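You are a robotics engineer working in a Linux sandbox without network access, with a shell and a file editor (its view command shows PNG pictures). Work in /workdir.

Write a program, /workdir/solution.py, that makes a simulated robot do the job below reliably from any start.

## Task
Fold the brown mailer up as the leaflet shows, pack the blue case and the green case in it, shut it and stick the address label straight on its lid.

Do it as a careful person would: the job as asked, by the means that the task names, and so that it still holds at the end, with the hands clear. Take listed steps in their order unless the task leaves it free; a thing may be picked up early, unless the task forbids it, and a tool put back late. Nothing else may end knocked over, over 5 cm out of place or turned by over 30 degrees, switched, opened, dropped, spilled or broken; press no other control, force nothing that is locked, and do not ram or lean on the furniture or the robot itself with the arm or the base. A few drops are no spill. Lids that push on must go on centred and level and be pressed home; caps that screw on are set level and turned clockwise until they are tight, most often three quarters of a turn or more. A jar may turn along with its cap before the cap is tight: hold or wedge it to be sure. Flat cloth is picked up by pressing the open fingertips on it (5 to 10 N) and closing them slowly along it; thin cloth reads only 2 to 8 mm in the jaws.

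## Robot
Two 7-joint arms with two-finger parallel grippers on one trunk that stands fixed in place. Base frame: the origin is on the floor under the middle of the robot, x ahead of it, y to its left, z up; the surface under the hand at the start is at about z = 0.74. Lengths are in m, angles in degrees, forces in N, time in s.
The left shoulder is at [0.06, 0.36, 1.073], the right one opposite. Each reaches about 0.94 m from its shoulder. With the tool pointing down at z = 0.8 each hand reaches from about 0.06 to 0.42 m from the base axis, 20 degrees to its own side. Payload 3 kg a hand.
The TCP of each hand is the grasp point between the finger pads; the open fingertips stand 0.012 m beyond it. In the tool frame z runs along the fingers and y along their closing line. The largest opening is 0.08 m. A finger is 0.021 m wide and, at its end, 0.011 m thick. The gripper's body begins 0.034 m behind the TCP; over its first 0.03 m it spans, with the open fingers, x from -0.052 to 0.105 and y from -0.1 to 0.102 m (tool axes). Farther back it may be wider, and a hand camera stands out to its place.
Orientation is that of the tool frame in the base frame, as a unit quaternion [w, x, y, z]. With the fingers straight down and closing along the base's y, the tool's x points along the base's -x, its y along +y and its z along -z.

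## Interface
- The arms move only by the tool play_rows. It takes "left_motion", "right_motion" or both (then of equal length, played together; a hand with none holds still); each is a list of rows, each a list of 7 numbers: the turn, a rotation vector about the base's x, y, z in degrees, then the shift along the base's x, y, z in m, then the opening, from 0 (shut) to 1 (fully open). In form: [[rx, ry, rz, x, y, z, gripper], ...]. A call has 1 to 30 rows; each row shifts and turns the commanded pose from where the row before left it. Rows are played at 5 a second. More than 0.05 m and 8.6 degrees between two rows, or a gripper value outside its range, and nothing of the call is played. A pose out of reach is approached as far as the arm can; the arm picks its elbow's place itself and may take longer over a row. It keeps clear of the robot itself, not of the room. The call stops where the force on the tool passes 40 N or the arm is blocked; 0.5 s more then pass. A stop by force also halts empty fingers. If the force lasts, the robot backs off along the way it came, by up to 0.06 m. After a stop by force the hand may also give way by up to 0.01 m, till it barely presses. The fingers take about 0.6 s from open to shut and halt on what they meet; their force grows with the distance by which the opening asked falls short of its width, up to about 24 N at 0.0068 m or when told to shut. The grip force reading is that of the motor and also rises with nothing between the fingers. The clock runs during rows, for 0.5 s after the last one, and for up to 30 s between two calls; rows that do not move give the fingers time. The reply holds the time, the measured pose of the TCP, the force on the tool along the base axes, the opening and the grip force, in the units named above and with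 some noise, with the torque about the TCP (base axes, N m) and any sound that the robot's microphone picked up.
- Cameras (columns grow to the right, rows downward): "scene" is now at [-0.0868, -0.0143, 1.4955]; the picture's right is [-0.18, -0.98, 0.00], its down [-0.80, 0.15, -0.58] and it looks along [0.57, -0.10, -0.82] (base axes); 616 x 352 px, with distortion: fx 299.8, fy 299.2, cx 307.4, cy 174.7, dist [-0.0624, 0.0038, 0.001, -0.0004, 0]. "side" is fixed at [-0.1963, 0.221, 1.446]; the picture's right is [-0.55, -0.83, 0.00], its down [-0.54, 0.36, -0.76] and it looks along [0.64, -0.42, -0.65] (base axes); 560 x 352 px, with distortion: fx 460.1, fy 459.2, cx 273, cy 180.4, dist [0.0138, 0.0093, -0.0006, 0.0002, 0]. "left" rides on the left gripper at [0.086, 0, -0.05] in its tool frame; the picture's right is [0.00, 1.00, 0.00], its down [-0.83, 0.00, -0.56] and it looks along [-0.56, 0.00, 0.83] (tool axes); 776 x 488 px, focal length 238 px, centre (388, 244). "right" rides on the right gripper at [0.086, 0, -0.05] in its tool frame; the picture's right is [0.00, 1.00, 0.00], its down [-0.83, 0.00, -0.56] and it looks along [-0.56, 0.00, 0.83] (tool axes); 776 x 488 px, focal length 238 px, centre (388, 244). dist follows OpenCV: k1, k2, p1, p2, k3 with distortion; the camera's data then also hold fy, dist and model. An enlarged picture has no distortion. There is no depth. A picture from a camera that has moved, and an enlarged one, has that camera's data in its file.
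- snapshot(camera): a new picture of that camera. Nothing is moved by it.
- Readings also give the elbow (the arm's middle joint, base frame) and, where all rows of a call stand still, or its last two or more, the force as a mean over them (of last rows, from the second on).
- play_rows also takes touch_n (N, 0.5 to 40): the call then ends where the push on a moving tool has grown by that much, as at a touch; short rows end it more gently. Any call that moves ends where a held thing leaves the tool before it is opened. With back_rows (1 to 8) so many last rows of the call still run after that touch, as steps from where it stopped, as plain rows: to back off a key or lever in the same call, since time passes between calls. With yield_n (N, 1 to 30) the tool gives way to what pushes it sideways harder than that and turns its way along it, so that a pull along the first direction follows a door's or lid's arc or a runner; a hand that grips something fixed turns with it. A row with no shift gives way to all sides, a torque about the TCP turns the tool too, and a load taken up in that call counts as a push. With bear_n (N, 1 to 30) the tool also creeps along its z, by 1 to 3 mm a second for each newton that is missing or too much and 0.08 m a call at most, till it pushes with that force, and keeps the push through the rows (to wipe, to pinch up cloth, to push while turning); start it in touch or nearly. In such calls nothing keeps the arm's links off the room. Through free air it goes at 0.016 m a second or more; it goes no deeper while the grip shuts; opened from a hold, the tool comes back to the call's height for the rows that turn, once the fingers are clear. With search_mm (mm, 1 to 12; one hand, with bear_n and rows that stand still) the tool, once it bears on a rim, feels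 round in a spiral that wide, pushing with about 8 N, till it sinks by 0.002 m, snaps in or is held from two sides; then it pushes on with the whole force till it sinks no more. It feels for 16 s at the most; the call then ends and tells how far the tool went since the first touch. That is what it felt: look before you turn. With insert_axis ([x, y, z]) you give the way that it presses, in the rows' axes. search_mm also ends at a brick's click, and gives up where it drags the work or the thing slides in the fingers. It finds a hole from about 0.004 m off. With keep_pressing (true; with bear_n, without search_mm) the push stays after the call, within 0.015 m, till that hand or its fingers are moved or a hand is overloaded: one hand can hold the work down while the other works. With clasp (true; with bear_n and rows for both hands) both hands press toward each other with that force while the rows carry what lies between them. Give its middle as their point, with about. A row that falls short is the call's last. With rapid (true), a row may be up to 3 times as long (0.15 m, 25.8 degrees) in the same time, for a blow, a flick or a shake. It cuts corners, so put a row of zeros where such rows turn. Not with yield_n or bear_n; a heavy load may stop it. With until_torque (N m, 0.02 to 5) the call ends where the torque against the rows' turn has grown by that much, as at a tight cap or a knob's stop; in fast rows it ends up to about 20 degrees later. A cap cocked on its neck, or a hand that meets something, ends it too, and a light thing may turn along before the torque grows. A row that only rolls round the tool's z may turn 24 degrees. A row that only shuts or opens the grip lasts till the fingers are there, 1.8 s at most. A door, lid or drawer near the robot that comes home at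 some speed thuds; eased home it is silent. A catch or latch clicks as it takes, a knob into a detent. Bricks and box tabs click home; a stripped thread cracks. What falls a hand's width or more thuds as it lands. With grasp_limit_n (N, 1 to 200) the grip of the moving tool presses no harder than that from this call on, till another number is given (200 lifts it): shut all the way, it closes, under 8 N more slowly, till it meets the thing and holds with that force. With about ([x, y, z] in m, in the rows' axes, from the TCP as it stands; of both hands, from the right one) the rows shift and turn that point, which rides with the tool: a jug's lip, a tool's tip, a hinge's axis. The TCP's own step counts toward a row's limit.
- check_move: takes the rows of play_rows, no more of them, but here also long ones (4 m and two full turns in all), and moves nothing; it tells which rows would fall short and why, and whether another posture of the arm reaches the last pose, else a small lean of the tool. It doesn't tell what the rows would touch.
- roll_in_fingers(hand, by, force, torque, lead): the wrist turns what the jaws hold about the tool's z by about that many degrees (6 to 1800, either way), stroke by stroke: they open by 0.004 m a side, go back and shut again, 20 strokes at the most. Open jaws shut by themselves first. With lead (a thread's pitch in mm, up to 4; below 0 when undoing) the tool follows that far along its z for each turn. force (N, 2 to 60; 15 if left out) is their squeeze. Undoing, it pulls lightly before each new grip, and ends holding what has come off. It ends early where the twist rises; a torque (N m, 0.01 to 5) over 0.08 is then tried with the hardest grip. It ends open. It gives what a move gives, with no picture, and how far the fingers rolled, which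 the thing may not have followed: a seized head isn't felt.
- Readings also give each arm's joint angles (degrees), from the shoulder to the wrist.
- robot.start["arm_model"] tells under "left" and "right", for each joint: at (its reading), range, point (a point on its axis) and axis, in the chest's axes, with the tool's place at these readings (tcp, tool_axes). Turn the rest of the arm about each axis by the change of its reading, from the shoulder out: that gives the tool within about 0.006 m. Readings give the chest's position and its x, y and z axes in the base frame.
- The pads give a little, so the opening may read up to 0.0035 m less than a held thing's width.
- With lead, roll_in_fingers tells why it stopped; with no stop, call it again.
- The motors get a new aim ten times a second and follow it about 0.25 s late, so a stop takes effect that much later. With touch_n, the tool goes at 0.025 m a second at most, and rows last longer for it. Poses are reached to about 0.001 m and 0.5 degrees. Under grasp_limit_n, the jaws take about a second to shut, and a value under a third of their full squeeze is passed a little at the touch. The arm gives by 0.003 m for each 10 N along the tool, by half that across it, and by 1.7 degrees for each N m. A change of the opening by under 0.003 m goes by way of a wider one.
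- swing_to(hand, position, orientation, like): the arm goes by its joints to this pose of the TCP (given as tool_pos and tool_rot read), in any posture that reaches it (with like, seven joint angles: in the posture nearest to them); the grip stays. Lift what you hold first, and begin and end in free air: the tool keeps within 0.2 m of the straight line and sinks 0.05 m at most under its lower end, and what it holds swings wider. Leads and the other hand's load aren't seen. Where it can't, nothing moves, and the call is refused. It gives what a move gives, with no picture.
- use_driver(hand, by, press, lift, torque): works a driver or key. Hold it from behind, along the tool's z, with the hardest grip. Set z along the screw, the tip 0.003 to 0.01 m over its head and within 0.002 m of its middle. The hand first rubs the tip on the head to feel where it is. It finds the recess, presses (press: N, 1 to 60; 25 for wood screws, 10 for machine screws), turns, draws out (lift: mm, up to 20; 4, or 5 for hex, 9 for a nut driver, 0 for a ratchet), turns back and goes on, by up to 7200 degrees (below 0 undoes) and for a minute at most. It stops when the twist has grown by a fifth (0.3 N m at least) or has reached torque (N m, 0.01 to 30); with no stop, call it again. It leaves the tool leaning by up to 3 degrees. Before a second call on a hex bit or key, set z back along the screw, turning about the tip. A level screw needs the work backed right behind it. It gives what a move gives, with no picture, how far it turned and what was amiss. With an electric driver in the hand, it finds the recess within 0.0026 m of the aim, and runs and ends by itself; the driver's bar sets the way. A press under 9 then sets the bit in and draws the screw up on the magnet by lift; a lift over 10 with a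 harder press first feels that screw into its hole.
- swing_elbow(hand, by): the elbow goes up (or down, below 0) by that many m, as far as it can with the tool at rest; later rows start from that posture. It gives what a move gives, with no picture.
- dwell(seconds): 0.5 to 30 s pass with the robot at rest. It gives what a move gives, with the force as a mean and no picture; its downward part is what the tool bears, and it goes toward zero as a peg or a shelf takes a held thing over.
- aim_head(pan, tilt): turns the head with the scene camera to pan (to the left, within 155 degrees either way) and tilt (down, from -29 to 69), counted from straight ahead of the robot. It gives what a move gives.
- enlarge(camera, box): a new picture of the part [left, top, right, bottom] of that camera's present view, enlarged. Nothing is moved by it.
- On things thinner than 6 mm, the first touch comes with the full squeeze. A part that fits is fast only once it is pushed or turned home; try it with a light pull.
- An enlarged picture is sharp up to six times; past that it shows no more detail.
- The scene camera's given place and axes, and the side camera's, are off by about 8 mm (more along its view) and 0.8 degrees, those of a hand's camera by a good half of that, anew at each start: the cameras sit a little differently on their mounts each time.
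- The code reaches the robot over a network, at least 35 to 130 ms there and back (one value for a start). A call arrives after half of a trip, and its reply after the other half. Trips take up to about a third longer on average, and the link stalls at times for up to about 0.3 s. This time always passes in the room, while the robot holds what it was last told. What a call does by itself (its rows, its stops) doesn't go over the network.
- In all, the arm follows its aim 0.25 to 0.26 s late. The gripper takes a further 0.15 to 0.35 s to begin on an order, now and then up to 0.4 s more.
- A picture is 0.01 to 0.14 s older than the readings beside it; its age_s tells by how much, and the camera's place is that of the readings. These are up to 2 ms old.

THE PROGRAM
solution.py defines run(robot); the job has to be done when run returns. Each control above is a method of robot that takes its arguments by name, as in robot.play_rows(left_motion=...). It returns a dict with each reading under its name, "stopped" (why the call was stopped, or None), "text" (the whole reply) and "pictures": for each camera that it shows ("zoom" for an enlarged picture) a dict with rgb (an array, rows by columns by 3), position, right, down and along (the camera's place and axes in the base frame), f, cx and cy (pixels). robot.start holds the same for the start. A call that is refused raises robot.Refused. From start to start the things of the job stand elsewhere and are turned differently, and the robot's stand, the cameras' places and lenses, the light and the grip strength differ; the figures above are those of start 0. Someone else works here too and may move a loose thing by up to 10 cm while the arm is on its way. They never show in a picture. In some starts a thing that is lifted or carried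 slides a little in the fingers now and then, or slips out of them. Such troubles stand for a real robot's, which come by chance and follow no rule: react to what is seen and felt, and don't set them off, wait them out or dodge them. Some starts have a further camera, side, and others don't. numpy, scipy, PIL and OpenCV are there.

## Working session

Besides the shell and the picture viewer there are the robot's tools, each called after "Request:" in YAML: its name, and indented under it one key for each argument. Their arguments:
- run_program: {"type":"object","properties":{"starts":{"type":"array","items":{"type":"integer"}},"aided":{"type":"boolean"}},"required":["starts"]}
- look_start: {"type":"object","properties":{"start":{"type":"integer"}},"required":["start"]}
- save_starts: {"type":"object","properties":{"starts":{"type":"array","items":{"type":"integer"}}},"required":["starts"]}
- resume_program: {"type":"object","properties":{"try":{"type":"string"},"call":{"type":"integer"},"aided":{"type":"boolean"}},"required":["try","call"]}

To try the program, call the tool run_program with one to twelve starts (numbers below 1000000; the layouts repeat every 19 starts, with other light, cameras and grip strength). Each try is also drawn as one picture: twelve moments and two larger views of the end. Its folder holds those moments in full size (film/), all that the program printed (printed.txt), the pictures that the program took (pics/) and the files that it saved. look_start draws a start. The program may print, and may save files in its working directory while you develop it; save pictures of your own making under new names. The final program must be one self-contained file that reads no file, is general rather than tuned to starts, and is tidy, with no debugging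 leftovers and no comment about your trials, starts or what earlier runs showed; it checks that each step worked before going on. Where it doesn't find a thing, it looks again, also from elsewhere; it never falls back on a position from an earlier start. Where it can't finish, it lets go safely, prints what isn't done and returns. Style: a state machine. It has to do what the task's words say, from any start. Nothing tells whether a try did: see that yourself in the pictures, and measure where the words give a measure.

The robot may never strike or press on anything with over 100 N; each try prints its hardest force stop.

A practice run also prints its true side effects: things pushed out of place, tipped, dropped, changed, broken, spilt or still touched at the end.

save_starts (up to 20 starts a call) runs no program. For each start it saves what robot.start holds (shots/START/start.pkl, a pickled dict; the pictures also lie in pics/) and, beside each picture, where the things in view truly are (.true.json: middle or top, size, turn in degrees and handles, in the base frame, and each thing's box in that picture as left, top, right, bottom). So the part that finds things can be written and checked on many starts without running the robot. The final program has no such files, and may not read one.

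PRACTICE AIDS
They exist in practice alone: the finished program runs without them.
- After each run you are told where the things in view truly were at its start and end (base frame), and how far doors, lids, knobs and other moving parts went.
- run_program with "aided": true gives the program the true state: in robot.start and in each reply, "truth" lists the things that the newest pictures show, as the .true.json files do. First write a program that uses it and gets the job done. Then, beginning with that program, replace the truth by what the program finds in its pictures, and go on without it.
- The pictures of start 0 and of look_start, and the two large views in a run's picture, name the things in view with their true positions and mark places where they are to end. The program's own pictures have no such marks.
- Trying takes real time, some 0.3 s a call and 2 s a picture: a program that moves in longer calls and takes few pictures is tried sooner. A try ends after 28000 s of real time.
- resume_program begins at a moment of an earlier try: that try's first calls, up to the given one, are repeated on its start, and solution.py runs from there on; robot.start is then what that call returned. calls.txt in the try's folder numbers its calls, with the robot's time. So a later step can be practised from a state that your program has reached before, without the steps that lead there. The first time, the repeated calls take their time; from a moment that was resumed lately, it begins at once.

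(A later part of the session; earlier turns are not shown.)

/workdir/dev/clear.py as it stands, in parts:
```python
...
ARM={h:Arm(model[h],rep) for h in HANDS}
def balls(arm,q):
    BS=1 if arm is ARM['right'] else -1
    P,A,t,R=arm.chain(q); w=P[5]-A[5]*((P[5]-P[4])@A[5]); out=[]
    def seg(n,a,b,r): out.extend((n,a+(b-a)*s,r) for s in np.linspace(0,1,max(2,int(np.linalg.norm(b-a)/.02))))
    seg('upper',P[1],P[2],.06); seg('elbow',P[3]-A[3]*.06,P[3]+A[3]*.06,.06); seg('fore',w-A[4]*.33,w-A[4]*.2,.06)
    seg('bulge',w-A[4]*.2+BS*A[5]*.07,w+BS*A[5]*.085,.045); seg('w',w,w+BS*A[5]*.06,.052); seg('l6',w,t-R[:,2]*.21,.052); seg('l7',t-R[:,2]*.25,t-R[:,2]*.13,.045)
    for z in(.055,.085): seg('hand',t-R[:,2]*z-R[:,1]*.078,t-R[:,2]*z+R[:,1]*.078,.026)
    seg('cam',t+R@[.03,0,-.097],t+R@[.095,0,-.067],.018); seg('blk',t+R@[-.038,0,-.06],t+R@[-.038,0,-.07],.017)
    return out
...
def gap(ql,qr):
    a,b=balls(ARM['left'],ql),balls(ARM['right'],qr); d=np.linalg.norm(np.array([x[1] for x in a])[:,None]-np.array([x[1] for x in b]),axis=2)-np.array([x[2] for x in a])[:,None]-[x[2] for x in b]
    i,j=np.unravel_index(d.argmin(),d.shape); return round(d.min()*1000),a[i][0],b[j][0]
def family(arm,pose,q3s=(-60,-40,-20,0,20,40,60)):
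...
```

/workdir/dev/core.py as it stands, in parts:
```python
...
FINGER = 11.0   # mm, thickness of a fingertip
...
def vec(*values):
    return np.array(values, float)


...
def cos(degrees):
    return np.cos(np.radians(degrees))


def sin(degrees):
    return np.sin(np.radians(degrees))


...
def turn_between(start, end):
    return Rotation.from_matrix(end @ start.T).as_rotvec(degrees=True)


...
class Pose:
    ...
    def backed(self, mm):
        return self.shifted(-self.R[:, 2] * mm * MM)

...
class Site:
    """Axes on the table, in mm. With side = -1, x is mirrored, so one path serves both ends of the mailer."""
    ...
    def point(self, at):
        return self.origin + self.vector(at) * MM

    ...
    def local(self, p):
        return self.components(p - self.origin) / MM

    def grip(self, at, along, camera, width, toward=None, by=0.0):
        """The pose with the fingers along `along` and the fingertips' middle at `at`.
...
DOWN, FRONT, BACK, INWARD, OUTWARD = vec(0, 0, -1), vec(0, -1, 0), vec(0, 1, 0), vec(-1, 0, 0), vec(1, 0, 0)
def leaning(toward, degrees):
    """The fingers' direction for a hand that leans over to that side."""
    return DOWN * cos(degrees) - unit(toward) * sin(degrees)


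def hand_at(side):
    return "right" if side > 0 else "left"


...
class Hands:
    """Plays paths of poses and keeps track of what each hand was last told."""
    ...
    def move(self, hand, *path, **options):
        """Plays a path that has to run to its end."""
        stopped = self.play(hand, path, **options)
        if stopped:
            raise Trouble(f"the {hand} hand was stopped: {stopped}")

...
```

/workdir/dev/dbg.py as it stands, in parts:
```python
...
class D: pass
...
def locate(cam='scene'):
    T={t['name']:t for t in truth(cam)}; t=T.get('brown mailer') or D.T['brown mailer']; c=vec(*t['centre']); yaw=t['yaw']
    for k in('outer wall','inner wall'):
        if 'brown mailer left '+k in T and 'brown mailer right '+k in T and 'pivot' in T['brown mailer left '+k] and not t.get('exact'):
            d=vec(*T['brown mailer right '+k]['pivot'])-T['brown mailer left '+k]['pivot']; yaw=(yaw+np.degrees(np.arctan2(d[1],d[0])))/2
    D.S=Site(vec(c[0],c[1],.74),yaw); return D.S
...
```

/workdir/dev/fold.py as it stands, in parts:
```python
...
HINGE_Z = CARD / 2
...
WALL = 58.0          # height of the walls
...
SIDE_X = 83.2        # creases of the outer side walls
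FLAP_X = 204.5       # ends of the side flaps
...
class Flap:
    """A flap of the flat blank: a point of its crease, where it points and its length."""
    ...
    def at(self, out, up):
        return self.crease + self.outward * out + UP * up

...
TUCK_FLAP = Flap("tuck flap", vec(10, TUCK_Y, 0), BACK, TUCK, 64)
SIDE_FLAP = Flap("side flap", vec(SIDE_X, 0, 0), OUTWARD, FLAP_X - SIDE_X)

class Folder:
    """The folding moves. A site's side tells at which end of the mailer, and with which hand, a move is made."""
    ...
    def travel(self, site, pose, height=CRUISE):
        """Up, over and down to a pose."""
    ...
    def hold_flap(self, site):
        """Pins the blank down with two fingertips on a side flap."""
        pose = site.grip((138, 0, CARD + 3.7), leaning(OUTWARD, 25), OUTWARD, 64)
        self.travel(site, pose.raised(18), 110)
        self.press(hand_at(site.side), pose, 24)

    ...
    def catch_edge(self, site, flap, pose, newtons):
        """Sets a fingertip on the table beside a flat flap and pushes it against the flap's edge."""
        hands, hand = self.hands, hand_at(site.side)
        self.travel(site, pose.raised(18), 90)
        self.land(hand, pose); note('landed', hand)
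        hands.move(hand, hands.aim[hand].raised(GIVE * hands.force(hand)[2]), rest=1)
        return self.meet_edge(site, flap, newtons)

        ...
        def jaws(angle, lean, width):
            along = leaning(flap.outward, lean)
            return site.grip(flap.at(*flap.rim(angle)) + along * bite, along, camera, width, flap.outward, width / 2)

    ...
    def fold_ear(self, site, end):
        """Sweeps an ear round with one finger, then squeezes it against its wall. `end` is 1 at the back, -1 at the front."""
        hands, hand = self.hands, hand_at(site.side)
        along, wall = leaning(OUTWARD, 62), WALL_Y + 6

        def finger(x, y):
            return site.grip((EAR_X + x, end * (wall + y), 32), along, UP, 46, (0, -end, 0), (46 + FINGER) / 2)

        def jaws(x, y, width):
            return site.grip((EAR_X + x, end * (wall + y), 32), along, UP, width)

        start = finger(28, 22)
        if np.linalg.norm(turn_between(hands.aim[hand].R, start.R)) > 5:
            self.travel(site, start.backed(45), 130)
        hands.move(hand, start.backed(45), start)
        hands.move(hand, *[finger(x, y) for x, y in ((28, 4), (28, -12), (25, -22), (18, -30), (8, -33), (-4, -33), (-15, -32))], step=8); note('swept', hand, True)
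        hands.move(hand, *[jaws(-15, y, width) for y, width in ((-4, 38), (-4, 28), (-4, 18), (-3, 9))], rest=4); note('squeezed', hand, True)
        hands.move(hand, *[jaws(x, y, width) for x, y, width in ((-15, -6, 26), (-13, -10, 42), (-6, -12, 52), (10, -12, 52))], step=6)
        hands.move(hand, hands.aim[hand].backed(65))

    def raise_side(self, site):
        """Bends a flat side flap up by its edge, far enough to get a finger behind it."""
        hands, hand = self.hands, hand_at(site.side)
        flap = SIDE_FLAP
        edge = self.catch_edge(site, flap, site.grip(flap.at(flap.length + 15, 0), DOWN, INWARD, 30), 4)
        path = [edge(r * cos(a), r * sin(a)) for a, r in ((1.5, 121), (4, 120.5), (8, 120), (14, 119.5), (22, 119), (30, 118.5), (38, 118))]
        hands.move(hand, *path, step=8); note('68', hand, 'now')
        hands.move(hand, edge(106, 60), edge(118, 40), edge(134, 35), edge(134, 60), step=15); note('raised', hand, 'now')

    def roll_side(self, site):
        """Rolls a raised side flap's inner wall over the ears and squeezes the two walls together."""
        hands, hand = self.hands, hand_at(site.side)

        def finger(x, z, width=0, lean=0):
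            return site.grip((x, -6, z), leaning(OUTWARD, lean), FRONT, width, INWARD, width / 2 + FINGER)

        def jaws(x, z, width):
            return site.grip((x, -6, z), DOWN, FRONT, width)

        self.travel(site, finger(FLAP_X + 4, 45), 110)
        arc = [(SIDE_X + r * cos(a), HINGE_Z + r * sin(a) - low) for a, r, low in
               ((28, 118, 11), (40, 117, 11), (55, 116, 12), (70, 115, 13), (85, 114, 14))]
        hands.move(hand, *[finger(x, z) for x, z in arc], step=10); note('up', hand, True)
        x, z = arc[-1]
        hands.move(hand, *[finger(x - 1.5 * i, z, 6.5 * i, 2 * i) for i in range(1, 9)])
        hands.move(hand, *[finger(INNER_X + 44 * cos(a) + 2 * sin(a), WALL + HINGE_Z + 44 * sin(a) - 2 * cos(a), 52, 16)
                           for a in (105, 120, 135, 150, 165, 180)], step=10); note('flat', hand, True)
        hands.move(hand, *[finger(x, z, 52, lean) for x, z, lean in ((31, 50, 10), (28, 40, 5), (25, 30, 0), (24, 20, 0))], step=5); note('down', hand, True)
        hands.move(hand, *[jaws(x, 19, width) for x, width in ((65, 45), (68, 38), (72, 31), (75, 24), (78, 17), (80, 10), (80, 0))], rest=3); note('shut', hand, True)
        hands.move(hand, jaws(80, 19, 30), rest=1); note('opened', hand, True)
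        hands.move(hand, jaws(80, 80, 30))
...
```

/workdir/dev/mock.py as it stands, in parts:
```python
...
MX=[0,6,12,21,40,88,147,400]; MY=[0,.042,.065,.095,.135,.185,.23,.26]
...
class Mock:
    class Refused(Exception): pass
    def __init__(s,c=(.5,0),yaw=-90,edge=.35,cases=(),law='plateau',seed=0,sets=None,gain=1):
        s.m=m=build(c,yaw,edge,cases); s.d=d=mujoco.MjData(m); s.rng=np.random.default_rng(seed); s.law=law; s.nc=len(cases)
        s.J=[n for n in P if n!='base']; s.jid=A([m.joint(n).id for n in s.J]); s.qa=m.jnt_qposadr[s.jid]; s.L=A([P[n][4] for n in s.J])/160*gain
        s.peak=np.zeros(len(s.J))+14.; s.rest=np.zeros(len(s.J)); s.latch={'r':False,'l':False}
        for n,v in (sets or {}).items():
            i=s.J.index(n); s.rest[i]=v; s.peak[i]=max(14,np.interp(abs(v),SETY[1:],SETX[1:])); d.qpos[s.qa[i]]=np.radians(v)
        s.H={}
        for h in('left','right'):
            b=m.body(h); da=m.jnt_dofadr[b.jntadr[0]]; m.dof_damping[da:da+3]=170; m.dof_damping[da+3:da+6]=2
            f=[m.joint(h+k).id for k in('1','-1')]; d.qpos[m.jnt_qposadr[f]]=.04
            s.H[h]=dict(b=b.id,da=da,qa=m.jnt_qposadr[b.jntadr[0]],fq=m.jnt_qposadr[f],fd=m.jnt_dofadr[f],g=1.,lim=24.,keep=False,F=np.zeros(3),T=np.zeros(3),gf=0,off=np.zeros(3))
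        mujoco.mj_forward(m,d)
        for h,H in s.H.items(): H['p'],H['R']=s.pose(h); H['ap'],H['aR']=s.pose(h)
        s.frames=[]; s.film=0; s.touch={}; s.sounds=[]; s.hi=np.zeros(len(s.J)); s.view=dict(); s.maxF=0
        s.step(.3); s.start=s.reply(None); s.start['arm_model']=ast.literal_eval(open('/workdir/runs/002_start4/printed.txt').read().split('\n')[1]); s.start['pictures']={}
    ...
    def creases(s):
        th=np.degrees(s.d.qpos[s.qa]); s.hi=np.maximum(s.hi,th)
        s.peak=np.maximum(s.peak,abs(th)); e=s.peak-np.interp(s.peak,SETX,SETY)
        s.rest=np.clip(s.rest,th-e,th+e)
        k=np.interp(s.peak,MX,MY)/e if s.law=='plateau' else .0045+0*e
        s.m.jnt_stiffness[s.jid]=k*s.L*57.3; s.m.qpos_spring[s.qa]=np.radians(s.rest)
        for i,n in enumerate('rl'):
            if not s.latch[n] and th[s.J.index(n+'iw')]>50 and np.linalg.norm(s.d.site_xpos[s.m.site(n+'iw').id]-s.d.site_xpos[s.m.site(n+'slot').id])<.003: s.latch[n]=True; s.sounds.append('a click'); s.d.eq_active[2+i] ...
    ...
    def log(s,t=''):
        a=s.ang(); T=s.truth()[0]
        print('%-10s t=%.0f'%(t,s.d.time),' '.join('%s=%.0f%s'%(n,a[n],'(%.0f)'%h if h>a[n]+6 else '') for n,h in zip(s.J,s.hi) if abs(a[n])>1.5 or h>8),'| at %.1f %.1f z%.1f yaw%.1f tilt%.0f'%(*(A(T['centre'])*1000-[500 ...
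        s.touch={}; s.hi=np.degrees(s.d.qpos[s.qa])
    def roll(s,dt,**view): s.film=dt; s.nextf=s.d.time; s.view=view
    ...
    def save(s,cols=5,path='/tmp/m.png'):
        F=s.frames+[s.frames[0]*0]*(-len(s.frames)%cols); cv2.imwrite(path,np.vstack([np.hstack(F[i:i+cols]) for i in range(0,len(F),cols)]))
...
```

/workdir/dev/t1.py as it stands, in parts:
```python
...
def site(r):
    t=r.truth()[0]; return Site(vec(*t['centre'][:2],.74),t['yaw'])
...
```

```bash
cd /workdir/dev; sed -i 's/P,A,t,R=arm.chain(q); w=/P,A,t,R=arm.chain(q); A[4]*=BS; w=/' clear.py; python - <<'E'
exec(open('/workdir/dev/clear.py').read())
r=np.radians
for ql,a,b in(([31,14,8,139,58,20,-104],[38,0,4,164,38,12,-86],[16,37,5,102,10,39,-79]),([21,31,10,111,34,34,-96],[26,12,2,144,-1,24,-55],[15,63,3,54,-3,64,-66])):
    print([gap(r(ql),r(a)*(1-s)+r(b)*s) for s in np.linspace(0,1,5)])
for cx in(.33,.47,.57):
  for lean in(0,12,25):
    S=Site(vec(cx,-.06,.74),-90,-1); pose=S.grip((138,0,6),leaning(OUTWARD,lean),OUTWARD,64); o=''
    for q in family(ARM['left'],pose):
        if q is None: o+='      -            |'; continue
        b=balls(ARM['left'],q); k=min((x for x in b if x[1][2]<1.2),key=lambda x:S.local(x[1])[0]-x[2]*1000); l=S.local(k[1]); o+='%4.0f@%4.0f,%3.0f q6=%2.0f|'%(l[0]-k[2]*1000,l[1],l[2],np.degrees(q[5]))
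    print(cx,lean,o)
E
```

```text
[(108, 'bulge', 'bulge'), (30, 'bulge', 'bulge'), (-1, 'bulge', 'bulge'), (43, 'bulge', 'bulge'), (104, 'bulge', 'bulge')]
[(73, 'bulge', 'l6'), (25, 'bulge', 'bulge'), (0, 'bulge', 'bulge'), (35, 'bulge', 'bulge'), (71, 'bulge', 'bulge')]
0.33 0  -13@-202,378 q6=40|   4@ -83,225 q6=20|  26@-102,225 q6=10|  83@  -0, 78 q6= 5|  83@   0, 78 q6=10|  83@  -0, 78 q6=20|  83@   0, 78 q6=40|
0.33 12    8@-165,399 q6=42|  23@ -31,245 q6=24|  22@ -28,245 q6=14|  22@ -28,245 q6= 7|  99@   0, 84 q6=-9|  99@   0, 84 q6=10|  99@   0, 84 q6=35|
0.33 25   42@-124,413 q6=50|  75@ -61,441 q6=33|  78@  27,255 q6=25| 117@   0, 87 q6=-28| 117@  -0, 87 q6=-23| 117@  -0, 87 q6=-20|  88@ -57,250 q6=-24|
0.47 0  -32@-214,358 q6=48|   2@ -81,225 q6=29|  28@-103,225 q6=20|  73@-121,225 q6=16|  83@   0, 78 q6=20|  83@   0, 78 q6=29|  83@   0, 78 q6=48|
0.47 12   -7@-184,378 q6=52|  26@ -42,244 q6=32|  31@ -53,243 q6=21|  43@ -73,241 q6=13|  95@-114,229 q6= 6|  99@   0, 84 q6=16|  99@   0, 84 q6=38|
0.47 25   22@-282,459 q6=59|  67@-108,428 q6=40|  75@  -3,256 q6=29|  75@  -6,256 q6=20|  76@ -15,256 q6=12| 117@   0, 87 q6=-1|      -            |
0.57 0  -32@-229,341 q6=55|   2@ -82,225 q6=38|  26@-102,225 q6=28|  61@-118,225 q6=25|  83@   0, 78 q6=28|  83@   0, 78 q6=38|  83@   0, 78 q6=55|
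0.57 12   -8@-204,360 q6=58|  30@ -51,243 q6=40|  38@ -66,242 q6=28|  56@ -88,238 q6=21|  99@   0, 84 q6=17|  99@   0, 84 q6=25|  99@   0, 84 q6=43|
0.57 25   22@-314,426 q6=65|  65@-145,412 q6=47|  77@ -24,255 q6=35|  79@ -35,254 q6=25|  88@ -59,250 q6=16| 117@  -0, 87 q6=12| 117@   0, 87 q6=33|
```

```bash
cd /workdir/dev; python - <<'E'
s=open('mock.py').read()
s=s.replace('''        k=np.interp(s.peak,MX,MY)/e if s.law=='plateau' else .0045+0*e
        s.m.jnt_stiffness[s.jid]=k*s.L*57.3; s.m.qpos_spring[s.qa]=np.radians(s.rest)''','''        band=.5+.1*abs(s.rest); s.dahl=np.clip(s.dahl-(th-s.th)/2.5,-1,1); s.th=th
        k=np.interp(s.peak,MX,MY)/(e+2*band)
        s.m.jnt_stiffness[s.jid]=k*s.L*57.3; s.m.qpos_spring[s.qa]=np.radians(s.rest+band*(s.dahl-np.sign(s.rest)))''')
s=s.replace("        s.H={}\n","        s.dahl=np.sign(s.rest)*dahl; s.th=np.degrees(d.qpos[s.qa])\n        s.H={}\n").replace('sets=None,gain=1','sets=None,gain=1,dahl=1.')
open('mock.py','w').write(s)
s=open('fold.py').read()
a=s.index('        start = finger(28, 22)'); b=s.index("        hands.move(hand, hands.aim[hand].backed(65))")
s=s[:a]+'''        start = finger(33, 32)
        if np.linalg.norm(turn_between(hands.aim[hand].R, start.R)) > 5:
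            self.travel(site, start.backed(45), 130)
        hands.move(hand, start.backed(45), start)
        hands.move(hand, *[finger(x, y) for x, y in EAR], step=7); note('swept', hand, 'now')
        hands.move(hand, *[jaws(-15, y, width) for y, width in ((2, 38), (0, 28), (-2, 18), (-3, 9))], rest=4); note('squeezed', hand, 'now')
        hands.move(hand, *[jaws(x, y, width) for x, y, width in ((-15, -6, 26), (-13, -10, 42), (-6, -12, 52), (10, -12, 52))], step=6)
'''+s[b:]
s+='EAR=((33,12),(32,2),(29,-6),(23,-14),(15,-21),(4,-25),(-8,-25),(-15,-23))\n'
open('fold.py','w').write(s)
E
cat > t.py <<'E'
"""harness: exec library + mock; call setup(...)"""
import sys; sys.path.insert(0,'/workdir/dev')
from mock import Mock
exec(''.join(open('/workdir/dev/'+f).read() for f in('core.py','kin.py','fold.py','dbg.py')))
QUIET=[False]
def note(what,hand=None,look=False):
    if look and not QUIET[0]: D.H.robot.log(what)
def setup(err=(0,0,0),zerr=0,**kw):
    r=Mock(c=(.5,0),yaw=-90,edge=.2,**kw); D.T={}; D.H=Hands(r); D.F=Folder(D.H); D.err=err; D.zerr=zerr; return r,D.H,D.F
def here(side=1):
    S=locate(); return Site(S.point((D.err[0],D.err[1],D.zerr)),S.yaw+D.err[2],side)
def par(f,jobs):
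    import multiprocessing as mp,io,contextlib
    global _w
    def _w(j):
        o=io.StringIO()
        with contextlib.redirect_stdout(o):
            try: f(*j)
            except Trouble as e: print('TROUBLE',e); D.H.robot.log('x')
        return '%s %s'%(j,o.getvalue())
    with mp.Pool(2) as p:
        for s in p.imap(_w,jobs): print(s,end='',flush=True)
E
cat > t6.py <<'E'
exec(open('/workdir/dev/t.py').read())
def f(err,dahl,end):
    r,H,F=setup(err,sets=dict(fw=82,bw=76,lid=11,rfe=-6,lfe=-6,tuck=-13),dahl=dahl); QUIET[0]=True
    F.hold_flap(here(-1)); r.touch={}; r.hi[:]=0; F.fold_ear(here(),end); r.log('')
par(f,[(e,d,end) for end in(-1,1) for e,d in(((0,0,0),1),((3,3,0),-1),((-3,3,0),1),((3,-3,0),1),((-3,-3,0),-1))])
E
time python t6.py 2>&1 | cut -c1-250
```

```text
((0, 0, 0), 1, -1)            t=21 fw=78(88) bw=73 lid=11 tuck=-13(0) rfe=86(161) lfe=-6 | at -0.1 0.3 z0.1 yaw-0.0 tilt0  | Lfin-lwt:12 Rfin-rfe:4 Rpad-rfe:5 Rpad-fw:6 Rbod-rbe:0
((3, 3, 0), -1, -1)            t=21 fw=80 bw=70 lid=9 tuck=-11(0) rfe=87(154) lfe=-4 | at -1.7 0.4 z0.0 yaw0.1 tilt0  | Lfin-lwt:13 Rfin-rfe:3 Rpad-rfe:6 Rpad-fw:7
((-3, 3, 0), 1, -1)            t=21 fw=80(92) bw=71 lid=11 tuck=-13(0) rfe=87(162) lfe=-6 lwt=-2 liw=2 | at 0.1 0.3 z0.0 yaw0.0 tilt0  | Lfin-lwt:1 Lfin-liw:10 Rfin-rfe:4 Rpad-rfe:5 Rpad-fw:7 Rbod-rbe:0
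((3, -3, 0), 1, -1)            t=21 fw=76(85) bw=75 lid=11 tuck=-13(0) rfe=89(156) lfe=-6(0) | at -0.3 0.5 z0.0 yaw-0.1 tilt0  | Lfin-lwt:12 Rfin-rfe:4 Rpad-rfe:5 Rpad-fw:7
((-3, -3, 0), -1, -1)            t=21 fw=77(87) bw=70 lid=9 tuck=-11(0) rfe=87(166) lfe=-4 lwt=-2 liw=2 | at -2.7 0.3 z0.0 yaw-0.3 tilt0  | Lfin-lwt:2 Lfin-liw:11 Rfin-rfe:5 Rpad-rfe:6 Rfin-fw:3 Rpad-fw:4
((0, 0, 0), 1, 1)            t=21 fw=79 bw=75(84) lid=10 tuck=-13(0) rfe=-6 rbe=91(160) rw=0(8) lfe=-6(0) | at 0.4 0.4 z0.1 yaw0.2 tilt0  | Lfin-lwt:12 Rfin-rbe:5 Rpad-rbe:5 Rbod-rw:3 Rpad-bw:7 Rbod-rfe:0
((3, 3, 0), -1, 1)            t=21 fw=76 bw=72 lid=9 tuck=-11(0) rfe=-4 rbe=89(157) lfe=-4 | at -1.9 0.4 z0.0 yaw0.0 tilt0  | Lfin-lwt:12 Rfin-rbe:3 Rpad-rbe:6 Rbod-rw:3 Rpad-bw:8
((-3, 3, 0), 1, 1)            t=21 fw=79 bw=73(85) lid=10 tuck=-13(0) rfe=-6 rbe=90(164) rw=0(13) lfe=-6(0) lwt=-2 liw=2 | at 1.0 0.4 z0.1 yaw0.4 tilt0  | Lfin-lwt:2 Lfin-liw:11 Rfin-rbe:5 Rpad-rbe:6 Rbod-rw:3 Rfin-bw:3 Rpad-bw:5 Rsti-rw:1 Rbod-rfe:0
((3, -3, 0), 1, 1)            t=21 fw=80 bw=75(84) lid=10 tuck=-13(0) rfe=-6 rbe=88(155) lfe=-6(0) | at -0.4 0.4 z0.0 yaw-0.2 tilt0  | Lfin-lwt:12 Rfin-rbe:3 Rpad-rbe:5 Rpad-bw:8 Rbod-rfe:0
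((-3, -3, 0), -1, 1)            t=21 fw=76 bw=74(88) lid=9 tuck=-11(0) rfe=-6 rbe=91(162) rw=-0(10) lfe=-4 lwt=-2 liw=2 | at -2.2 0.4 z0.0 yaw-0.1 tilt0  | Lfin-lwt:2 Lfin-liw:11 Rfin-rbe:4 Rpad-rbe:5 Rbod-rw:3 Rpad-bw:8 Rbod-rfe:1
real	1m14.072s
user	2m19.677s
sys	0m0.398s
```

```bash
cd /workdir/dev; python - <<'E'
s=open('fold.py').read()
s=s.replace('''((1.5, 121), (4, 120.5), (8, 120), (14, 119.5), (22, 119), (30, 118.5), (38, 118))]''','''RAISE]''')
s=s.replace('''               ((28, 118, 11), (40, 117, 11), (55, 116, 12), (70, 115, 13), (85, 114, 14))]''','''               ARC]''').replace('finger(FLAP_X + 4, 45), 110)','finger(FLAP_X + 12, 30), 110)\n        hands.move(hand, finger(FLAP_X + 12, 6), step=12)')
s+='''RAISE=((1.5, 121), (4, 120.5), (8, 120.3), (14, 120), (22, 119.7), (30, 119.3), (38, 119))
ARC=((9, 126, 13), (18, 126, 13), (28, 125, 13), (40, 124, 13), (55, 122, 13), (70, 120, 13), (85, 118, 14))
'''
open('fold.py','w').write(s)
E
cat > t7.py <<'E'
exec(open('/workdir/dev/t.py').read())
def f(err):
    r,H,F=setup(err,sets=dict(fw=80,bw=74,lid=11,rfe=87,lfe=87,rbe=88,lbe=88,tuck=-13)); QUIET[0]=err!=(0,0,0)
    F.hold_flap(here(-1)); r.touch={}; r.hi[:]=0
    import re
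    log=r.log
    def short(t):
        import io,contextlib; o=io.StringIO()
        with contextlib.redirect_stdout(o): log(t)
        print(re.sub(r' (tuck|lid|[lr][fb]e|fw|bw)=\S+','',o.getvalue()),end='')
    r.log=short
    F.raise_side(here()); r.log('raised')
    if not QUIET[0]: r.roll(.6,az=0,el=8,size=.3,at=(.5,-.11,.82))
    F.roll_side(here()); r.log('end')
    if r.frames: r.save(6)
par(f,[(e,) for e in((0,0,0),(3,3,0))])
E
time python t7.py 2>&1 | cut -c1-250
```

```text
((0, 0, 0),) 68         t=22 row=22 rwt=17 riw=15 | at -0.0 0.1 z0.2 yaw-0.0 tilt0  | Lfin-lwt:12 Rfin-table:1 Rfin-riw:1
raised     t=24 row=3(22) rwt=1(17) riw=0(15) | at -0.0 0.1 z0.1 yaw-0.0 tilt0  | Rfin-riw:0 Lfin-lwt:12
raised     t=24 row=3 | at -0.0 0.1 z0.1 yaw-0.0 tilt0  | 
up         t=32 row=3 | at -0.0 0.1 z0.1 yaw-0.0 tilt0  | Lfin-lwt:12
flat       t=37 row=3 | at -0.0 0.1 z0.1 yaw-0.0 tilt0  | Lfin-lwt:12
down       t=40 row=3 | at -0.0 0.1 z0.1 yaw-0.0 tilt0  | Lfin-lwt:12
shut       t=43 row=3 | at -0.0 0.1 z0.1 yaw-0.0 tilt0  | Lfin-lwt:12 Rpad-rfe:9
opened     t=44 row=3 | at -0.0 0.1 z0.1 yaw-0.0 tilt0  | Rpad-rfe:0 Lfin-lwt:12
end        t=45 row=3 | at -0.0 0.1 z0.1 yaw-0.0 tilt0  | Lfin-lwt:12
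((3, 3, 0),) raised     t=24 | at -0.0 0.1 z0.0 yaw-0.0 tilt0  | Lfin-lwt:11 Rfin-table:1
end        t=45 | at 0.0 0.1 z0.0 yaw0.0 tilt0  | Lfin-lwt:12 Rpad-rfe:10
real	0m35.029s
user	0m58.479s
sys	0m0.407s
```

```bash
cd /workdir/dev; python - <<'E'
s=open('fold.py').read()
a=s.index('    def raise_side'); b=s.index('EAR=((')
s=s[:a]+'''    def crease_side(self, site, angle=0):
        """Bends a flat side flap's inner wall up by its edge, so that a finger gets under it afterwards."""
        hands, hand = self.hands, hand_at(site.side)
        flap = SIDE_FLAP
        edge = self.catch_edge(site, flap, site.grip(flap.at(flap.length + 14, 0) + FRONT * 22, DOWN, INWARD, 0), 3.5)
        path = [edge(r * cos(a), r * sin(a)) for a, r in ((3, 59.5), (7, 59), (12, 59), (20, 59), (30, 59), (40, 59.5), (50, 60), (60, 61), (70, 62))]
        hands.move(hand, *path, step=6); note('70', hand, 'now')
        hands.move(hand, edge(45, 50), edge(70, 35), edge(72, 50), step=20); note('creased', hand, 'now')

    def roll_side(self, site):
        """Raises a side flap with one finger, rolls its inner wall over the ears and squeezes the two walls together."""
        hands, hand = self.hands, hand_at(site.side)

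        def finger(x, z, width, lean):
            return site.grip((x, -6, z), leaning(OUTWARD, lean), FRONT, width, INWARD, width / 2 + FINGER)

        def behind(outer, bend, width, lean):
            """The inner finger behind the inner wall, 16 mm from its edge."""
            inner = outer + bend
            edge = vec(SIDE_X, HINGE_Z) + HINGE_Z * vec(sin(inner), -cos(inner))
            edge += sum(length * vec(cos(a), sin(a)) for length, a in ((WALL, outer), (6.7, outer + bend / 2), (59.5, inner)))
            face = max(inner, 112 - lean)
            return finger(*edge - 16 * vec(cos(face), sin(face)), width, lean)

        def jaws(x, z, width):
            return site.grip((x, -6, z), DOWN, FRONT, width)

        self.travel(site, finger(FLAP_X + 16, 25, 0, 18), 110)
        hands.move(hand, finger(FLAP_X + 16, 7, 0, 18), step=8)
        hands.move(hand, *[behind(*stage) for stage in ((0, 24, 0, 18), (4, 34, 0, 19), (10, 42, 0, 20), (22, 54, 0, 22), (35, 62, 10, 25), (50, 70, 30, 25), (65, 76, 50, 25))], step=9); note('up', hand, 'now')
        hands.move(hand, *[behind(*stage) for stage in ((75, 80, 58, 25), (82, 86, 52, 22), (88, 94, 46, 17))], step=7); note('flat', hand, 'now')
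        hands.move(hand, *[finger(x, z, 43, lean) for x, z, lean in ((33, 50, 12), (33, 40, 8), (32, 30, 4), (32, 20, 0))], step=5); note('down', hand, 'now')
        hands.move(hand, *[jaws(x, 19, width) for x, width in ((68, 38), (72, 31), (75, 24), (78, 17), (80, 10), (80, 0))], rest=3); note('shut', hand, 'now')
        hands.move(hand, jaws(80, 19, 30), rest=1); note('opened', hand, 'now')
        hands.move(hand, jaws(80, 80, 30))
'''+s[b:]
s=s[:s.index('RAISE=((')]
s=s.replace('SIDE_FLAP = Flap("side flap", vec(SIDE_X, 0, 0), OUTWARD, FLAP_X - SIDE_X)','SIDE_FLAP = Flap("side flap", vec(FLAP_X - 60, 0, 0), OUTWARD, 60)')
open('fold.py','w').write(s)
E
sed -i 's/F.raise_side(here())/F.crease_side(here())/' t7.py; time python t7.py 2>&1 | cut -c1-250
```

```text
((0, 0, 0),) 70         t=22 rwt=36 riw=36 | at -0.0 0.2 z0.0 yaw-0.0 tilt0  | Lfin-lwt:12 Rfin-table:1 Rfin-riw:2
creased    t=23 rwt=12(36) riw=12(36) | at -0.0 0.2 z0.1 yaw-0.0 tilt0  | Rfin-riw:0 Lfin-lwt:12
raised     t=23 rwt=12 riw=12 | at -0.0 0.2 z0.1 yaw-0.0 tilt0  | 
up         t=31 row=60 rwt=46 riw=36 | at -0.0 0.2 z0.0 yaw-0.0 tilt0  | Lfin-lwt:12 Rfin-riw:1
flat       t=34 row=82 rwt=61 riw=40 | at -0.0 0.2 z0.0 yaw-0.0 tilt0  | Rfin-riw:1 Lfin-lwt:11
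down       t=36 row=88 rwt=72 riw=69 | at -0.0 0.2 z0.0 yaw-0.0 tilt0  | Rfin-riw:1 Lfin-lwt:11 Rpad-row:2 Rpad-riw:2
shut       t=39 row=90 rwt=68 riw=113 | at -0.1 0.4 z0.0 yaw-0.0 tilt0 latch | Rpad-row:13 Rpad-riw:12 Lfin-lwt:11
opened     t=40 row=89 rwt=70 riw=109 | at -0.1 0.4 z0.1 yaw-0.0 tilt0 latch | Rpad-riw:1 Lfin-lwt:12
end        t=41 row=89 rwt=70 riw=109 | at -0.1 0.4 z0.1 yaw-0.0 tilt0 latch | Lfin-lwt:12
((3, 3, 0),) raised     t=23 rwt=7(28) riw=14(40) | at -0.0 0.7 z0.0 yaw-0.0 tilt0  | Lfin-lwt:12 Rfin-table:1 Rfin-riw:6
TROUBLE the right hand was stopped: force
x          t=35 row=79 rwt=57 riw=40 | at 0.0 0.8 z-0.0 yaw-0.0 tilt0  | Lfin-lwt:12 Rfin-riw:1 Rpad-rwt:2 Rpad-row:19
real	0m29.495s
user	0m50.634s
sys	0m0.476s
```

```bash
cd /workdir; ls dev; wc -l dev/*.py
```

```text
clear.py
core.py
dbg.py
e1.py
e10.py
e11.py
e12.py
e13.py
e14.py
e15.py
e16.py
e17.py
e18.py
e19.py
e2.py
e20.py
e21.py
e22.py
e23.py
e3.py
e4.py
e5.py
e6.py
e7.py
e8.py
e9.py
fold.py
fold_old.py
fold_v2.py
kin.py
lib.py
m.py
mk.sh
mock.py
mont.py
ortho.py
pr.sh
stub.py
t.py
t1.py
t2.py
t3.py
t4.py
t5.py
t6.py
t7.py
    29 dev/clear.py
   212 dev/core.py
    60 dev/dbg.py
    15 dev/e1.py
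    56 dev/e10.py
    21 dev/e11.py
    23 dev/e12.py
    13 dev/e13.py
    27 dev/e14.py
    18 dev/e15.py
    10 dev/e16.py
     7 dev/e17.py
    18 dev/e18.py
    19 dev/e19.py
    11 dev/e2.py
    24 dev/e20.py
    16 dev/e21.py
    13 dev/e22.py
    33 dev/e23.py
    22 dev/e3.py
    21 dev/e4.py
    23 dev/e5.py
    21 dev/e6.py
    48 dev/e7.py
    34 dev/e8.py
    40 dev/e9.py
   288 dev/fold.py
   206 dev/fold_old.py
   210 dev/fold_v2.py
    47 dev/kin.py
    90 dev/lib.py
     7 dev/m.py
   177 dev/mock.py
    16 dev/mont.py
    20 dev/ortho.py
    23 dev/stub.py
    22 dev/t.py
    11 dev/t1.py
    18 dev/t2.py
    17 dev/t3.py
    22 dev/t4.py
    11 dev/t5.py
     5 dev/t6.py
    16 dev/t7.py
  2040 total
```

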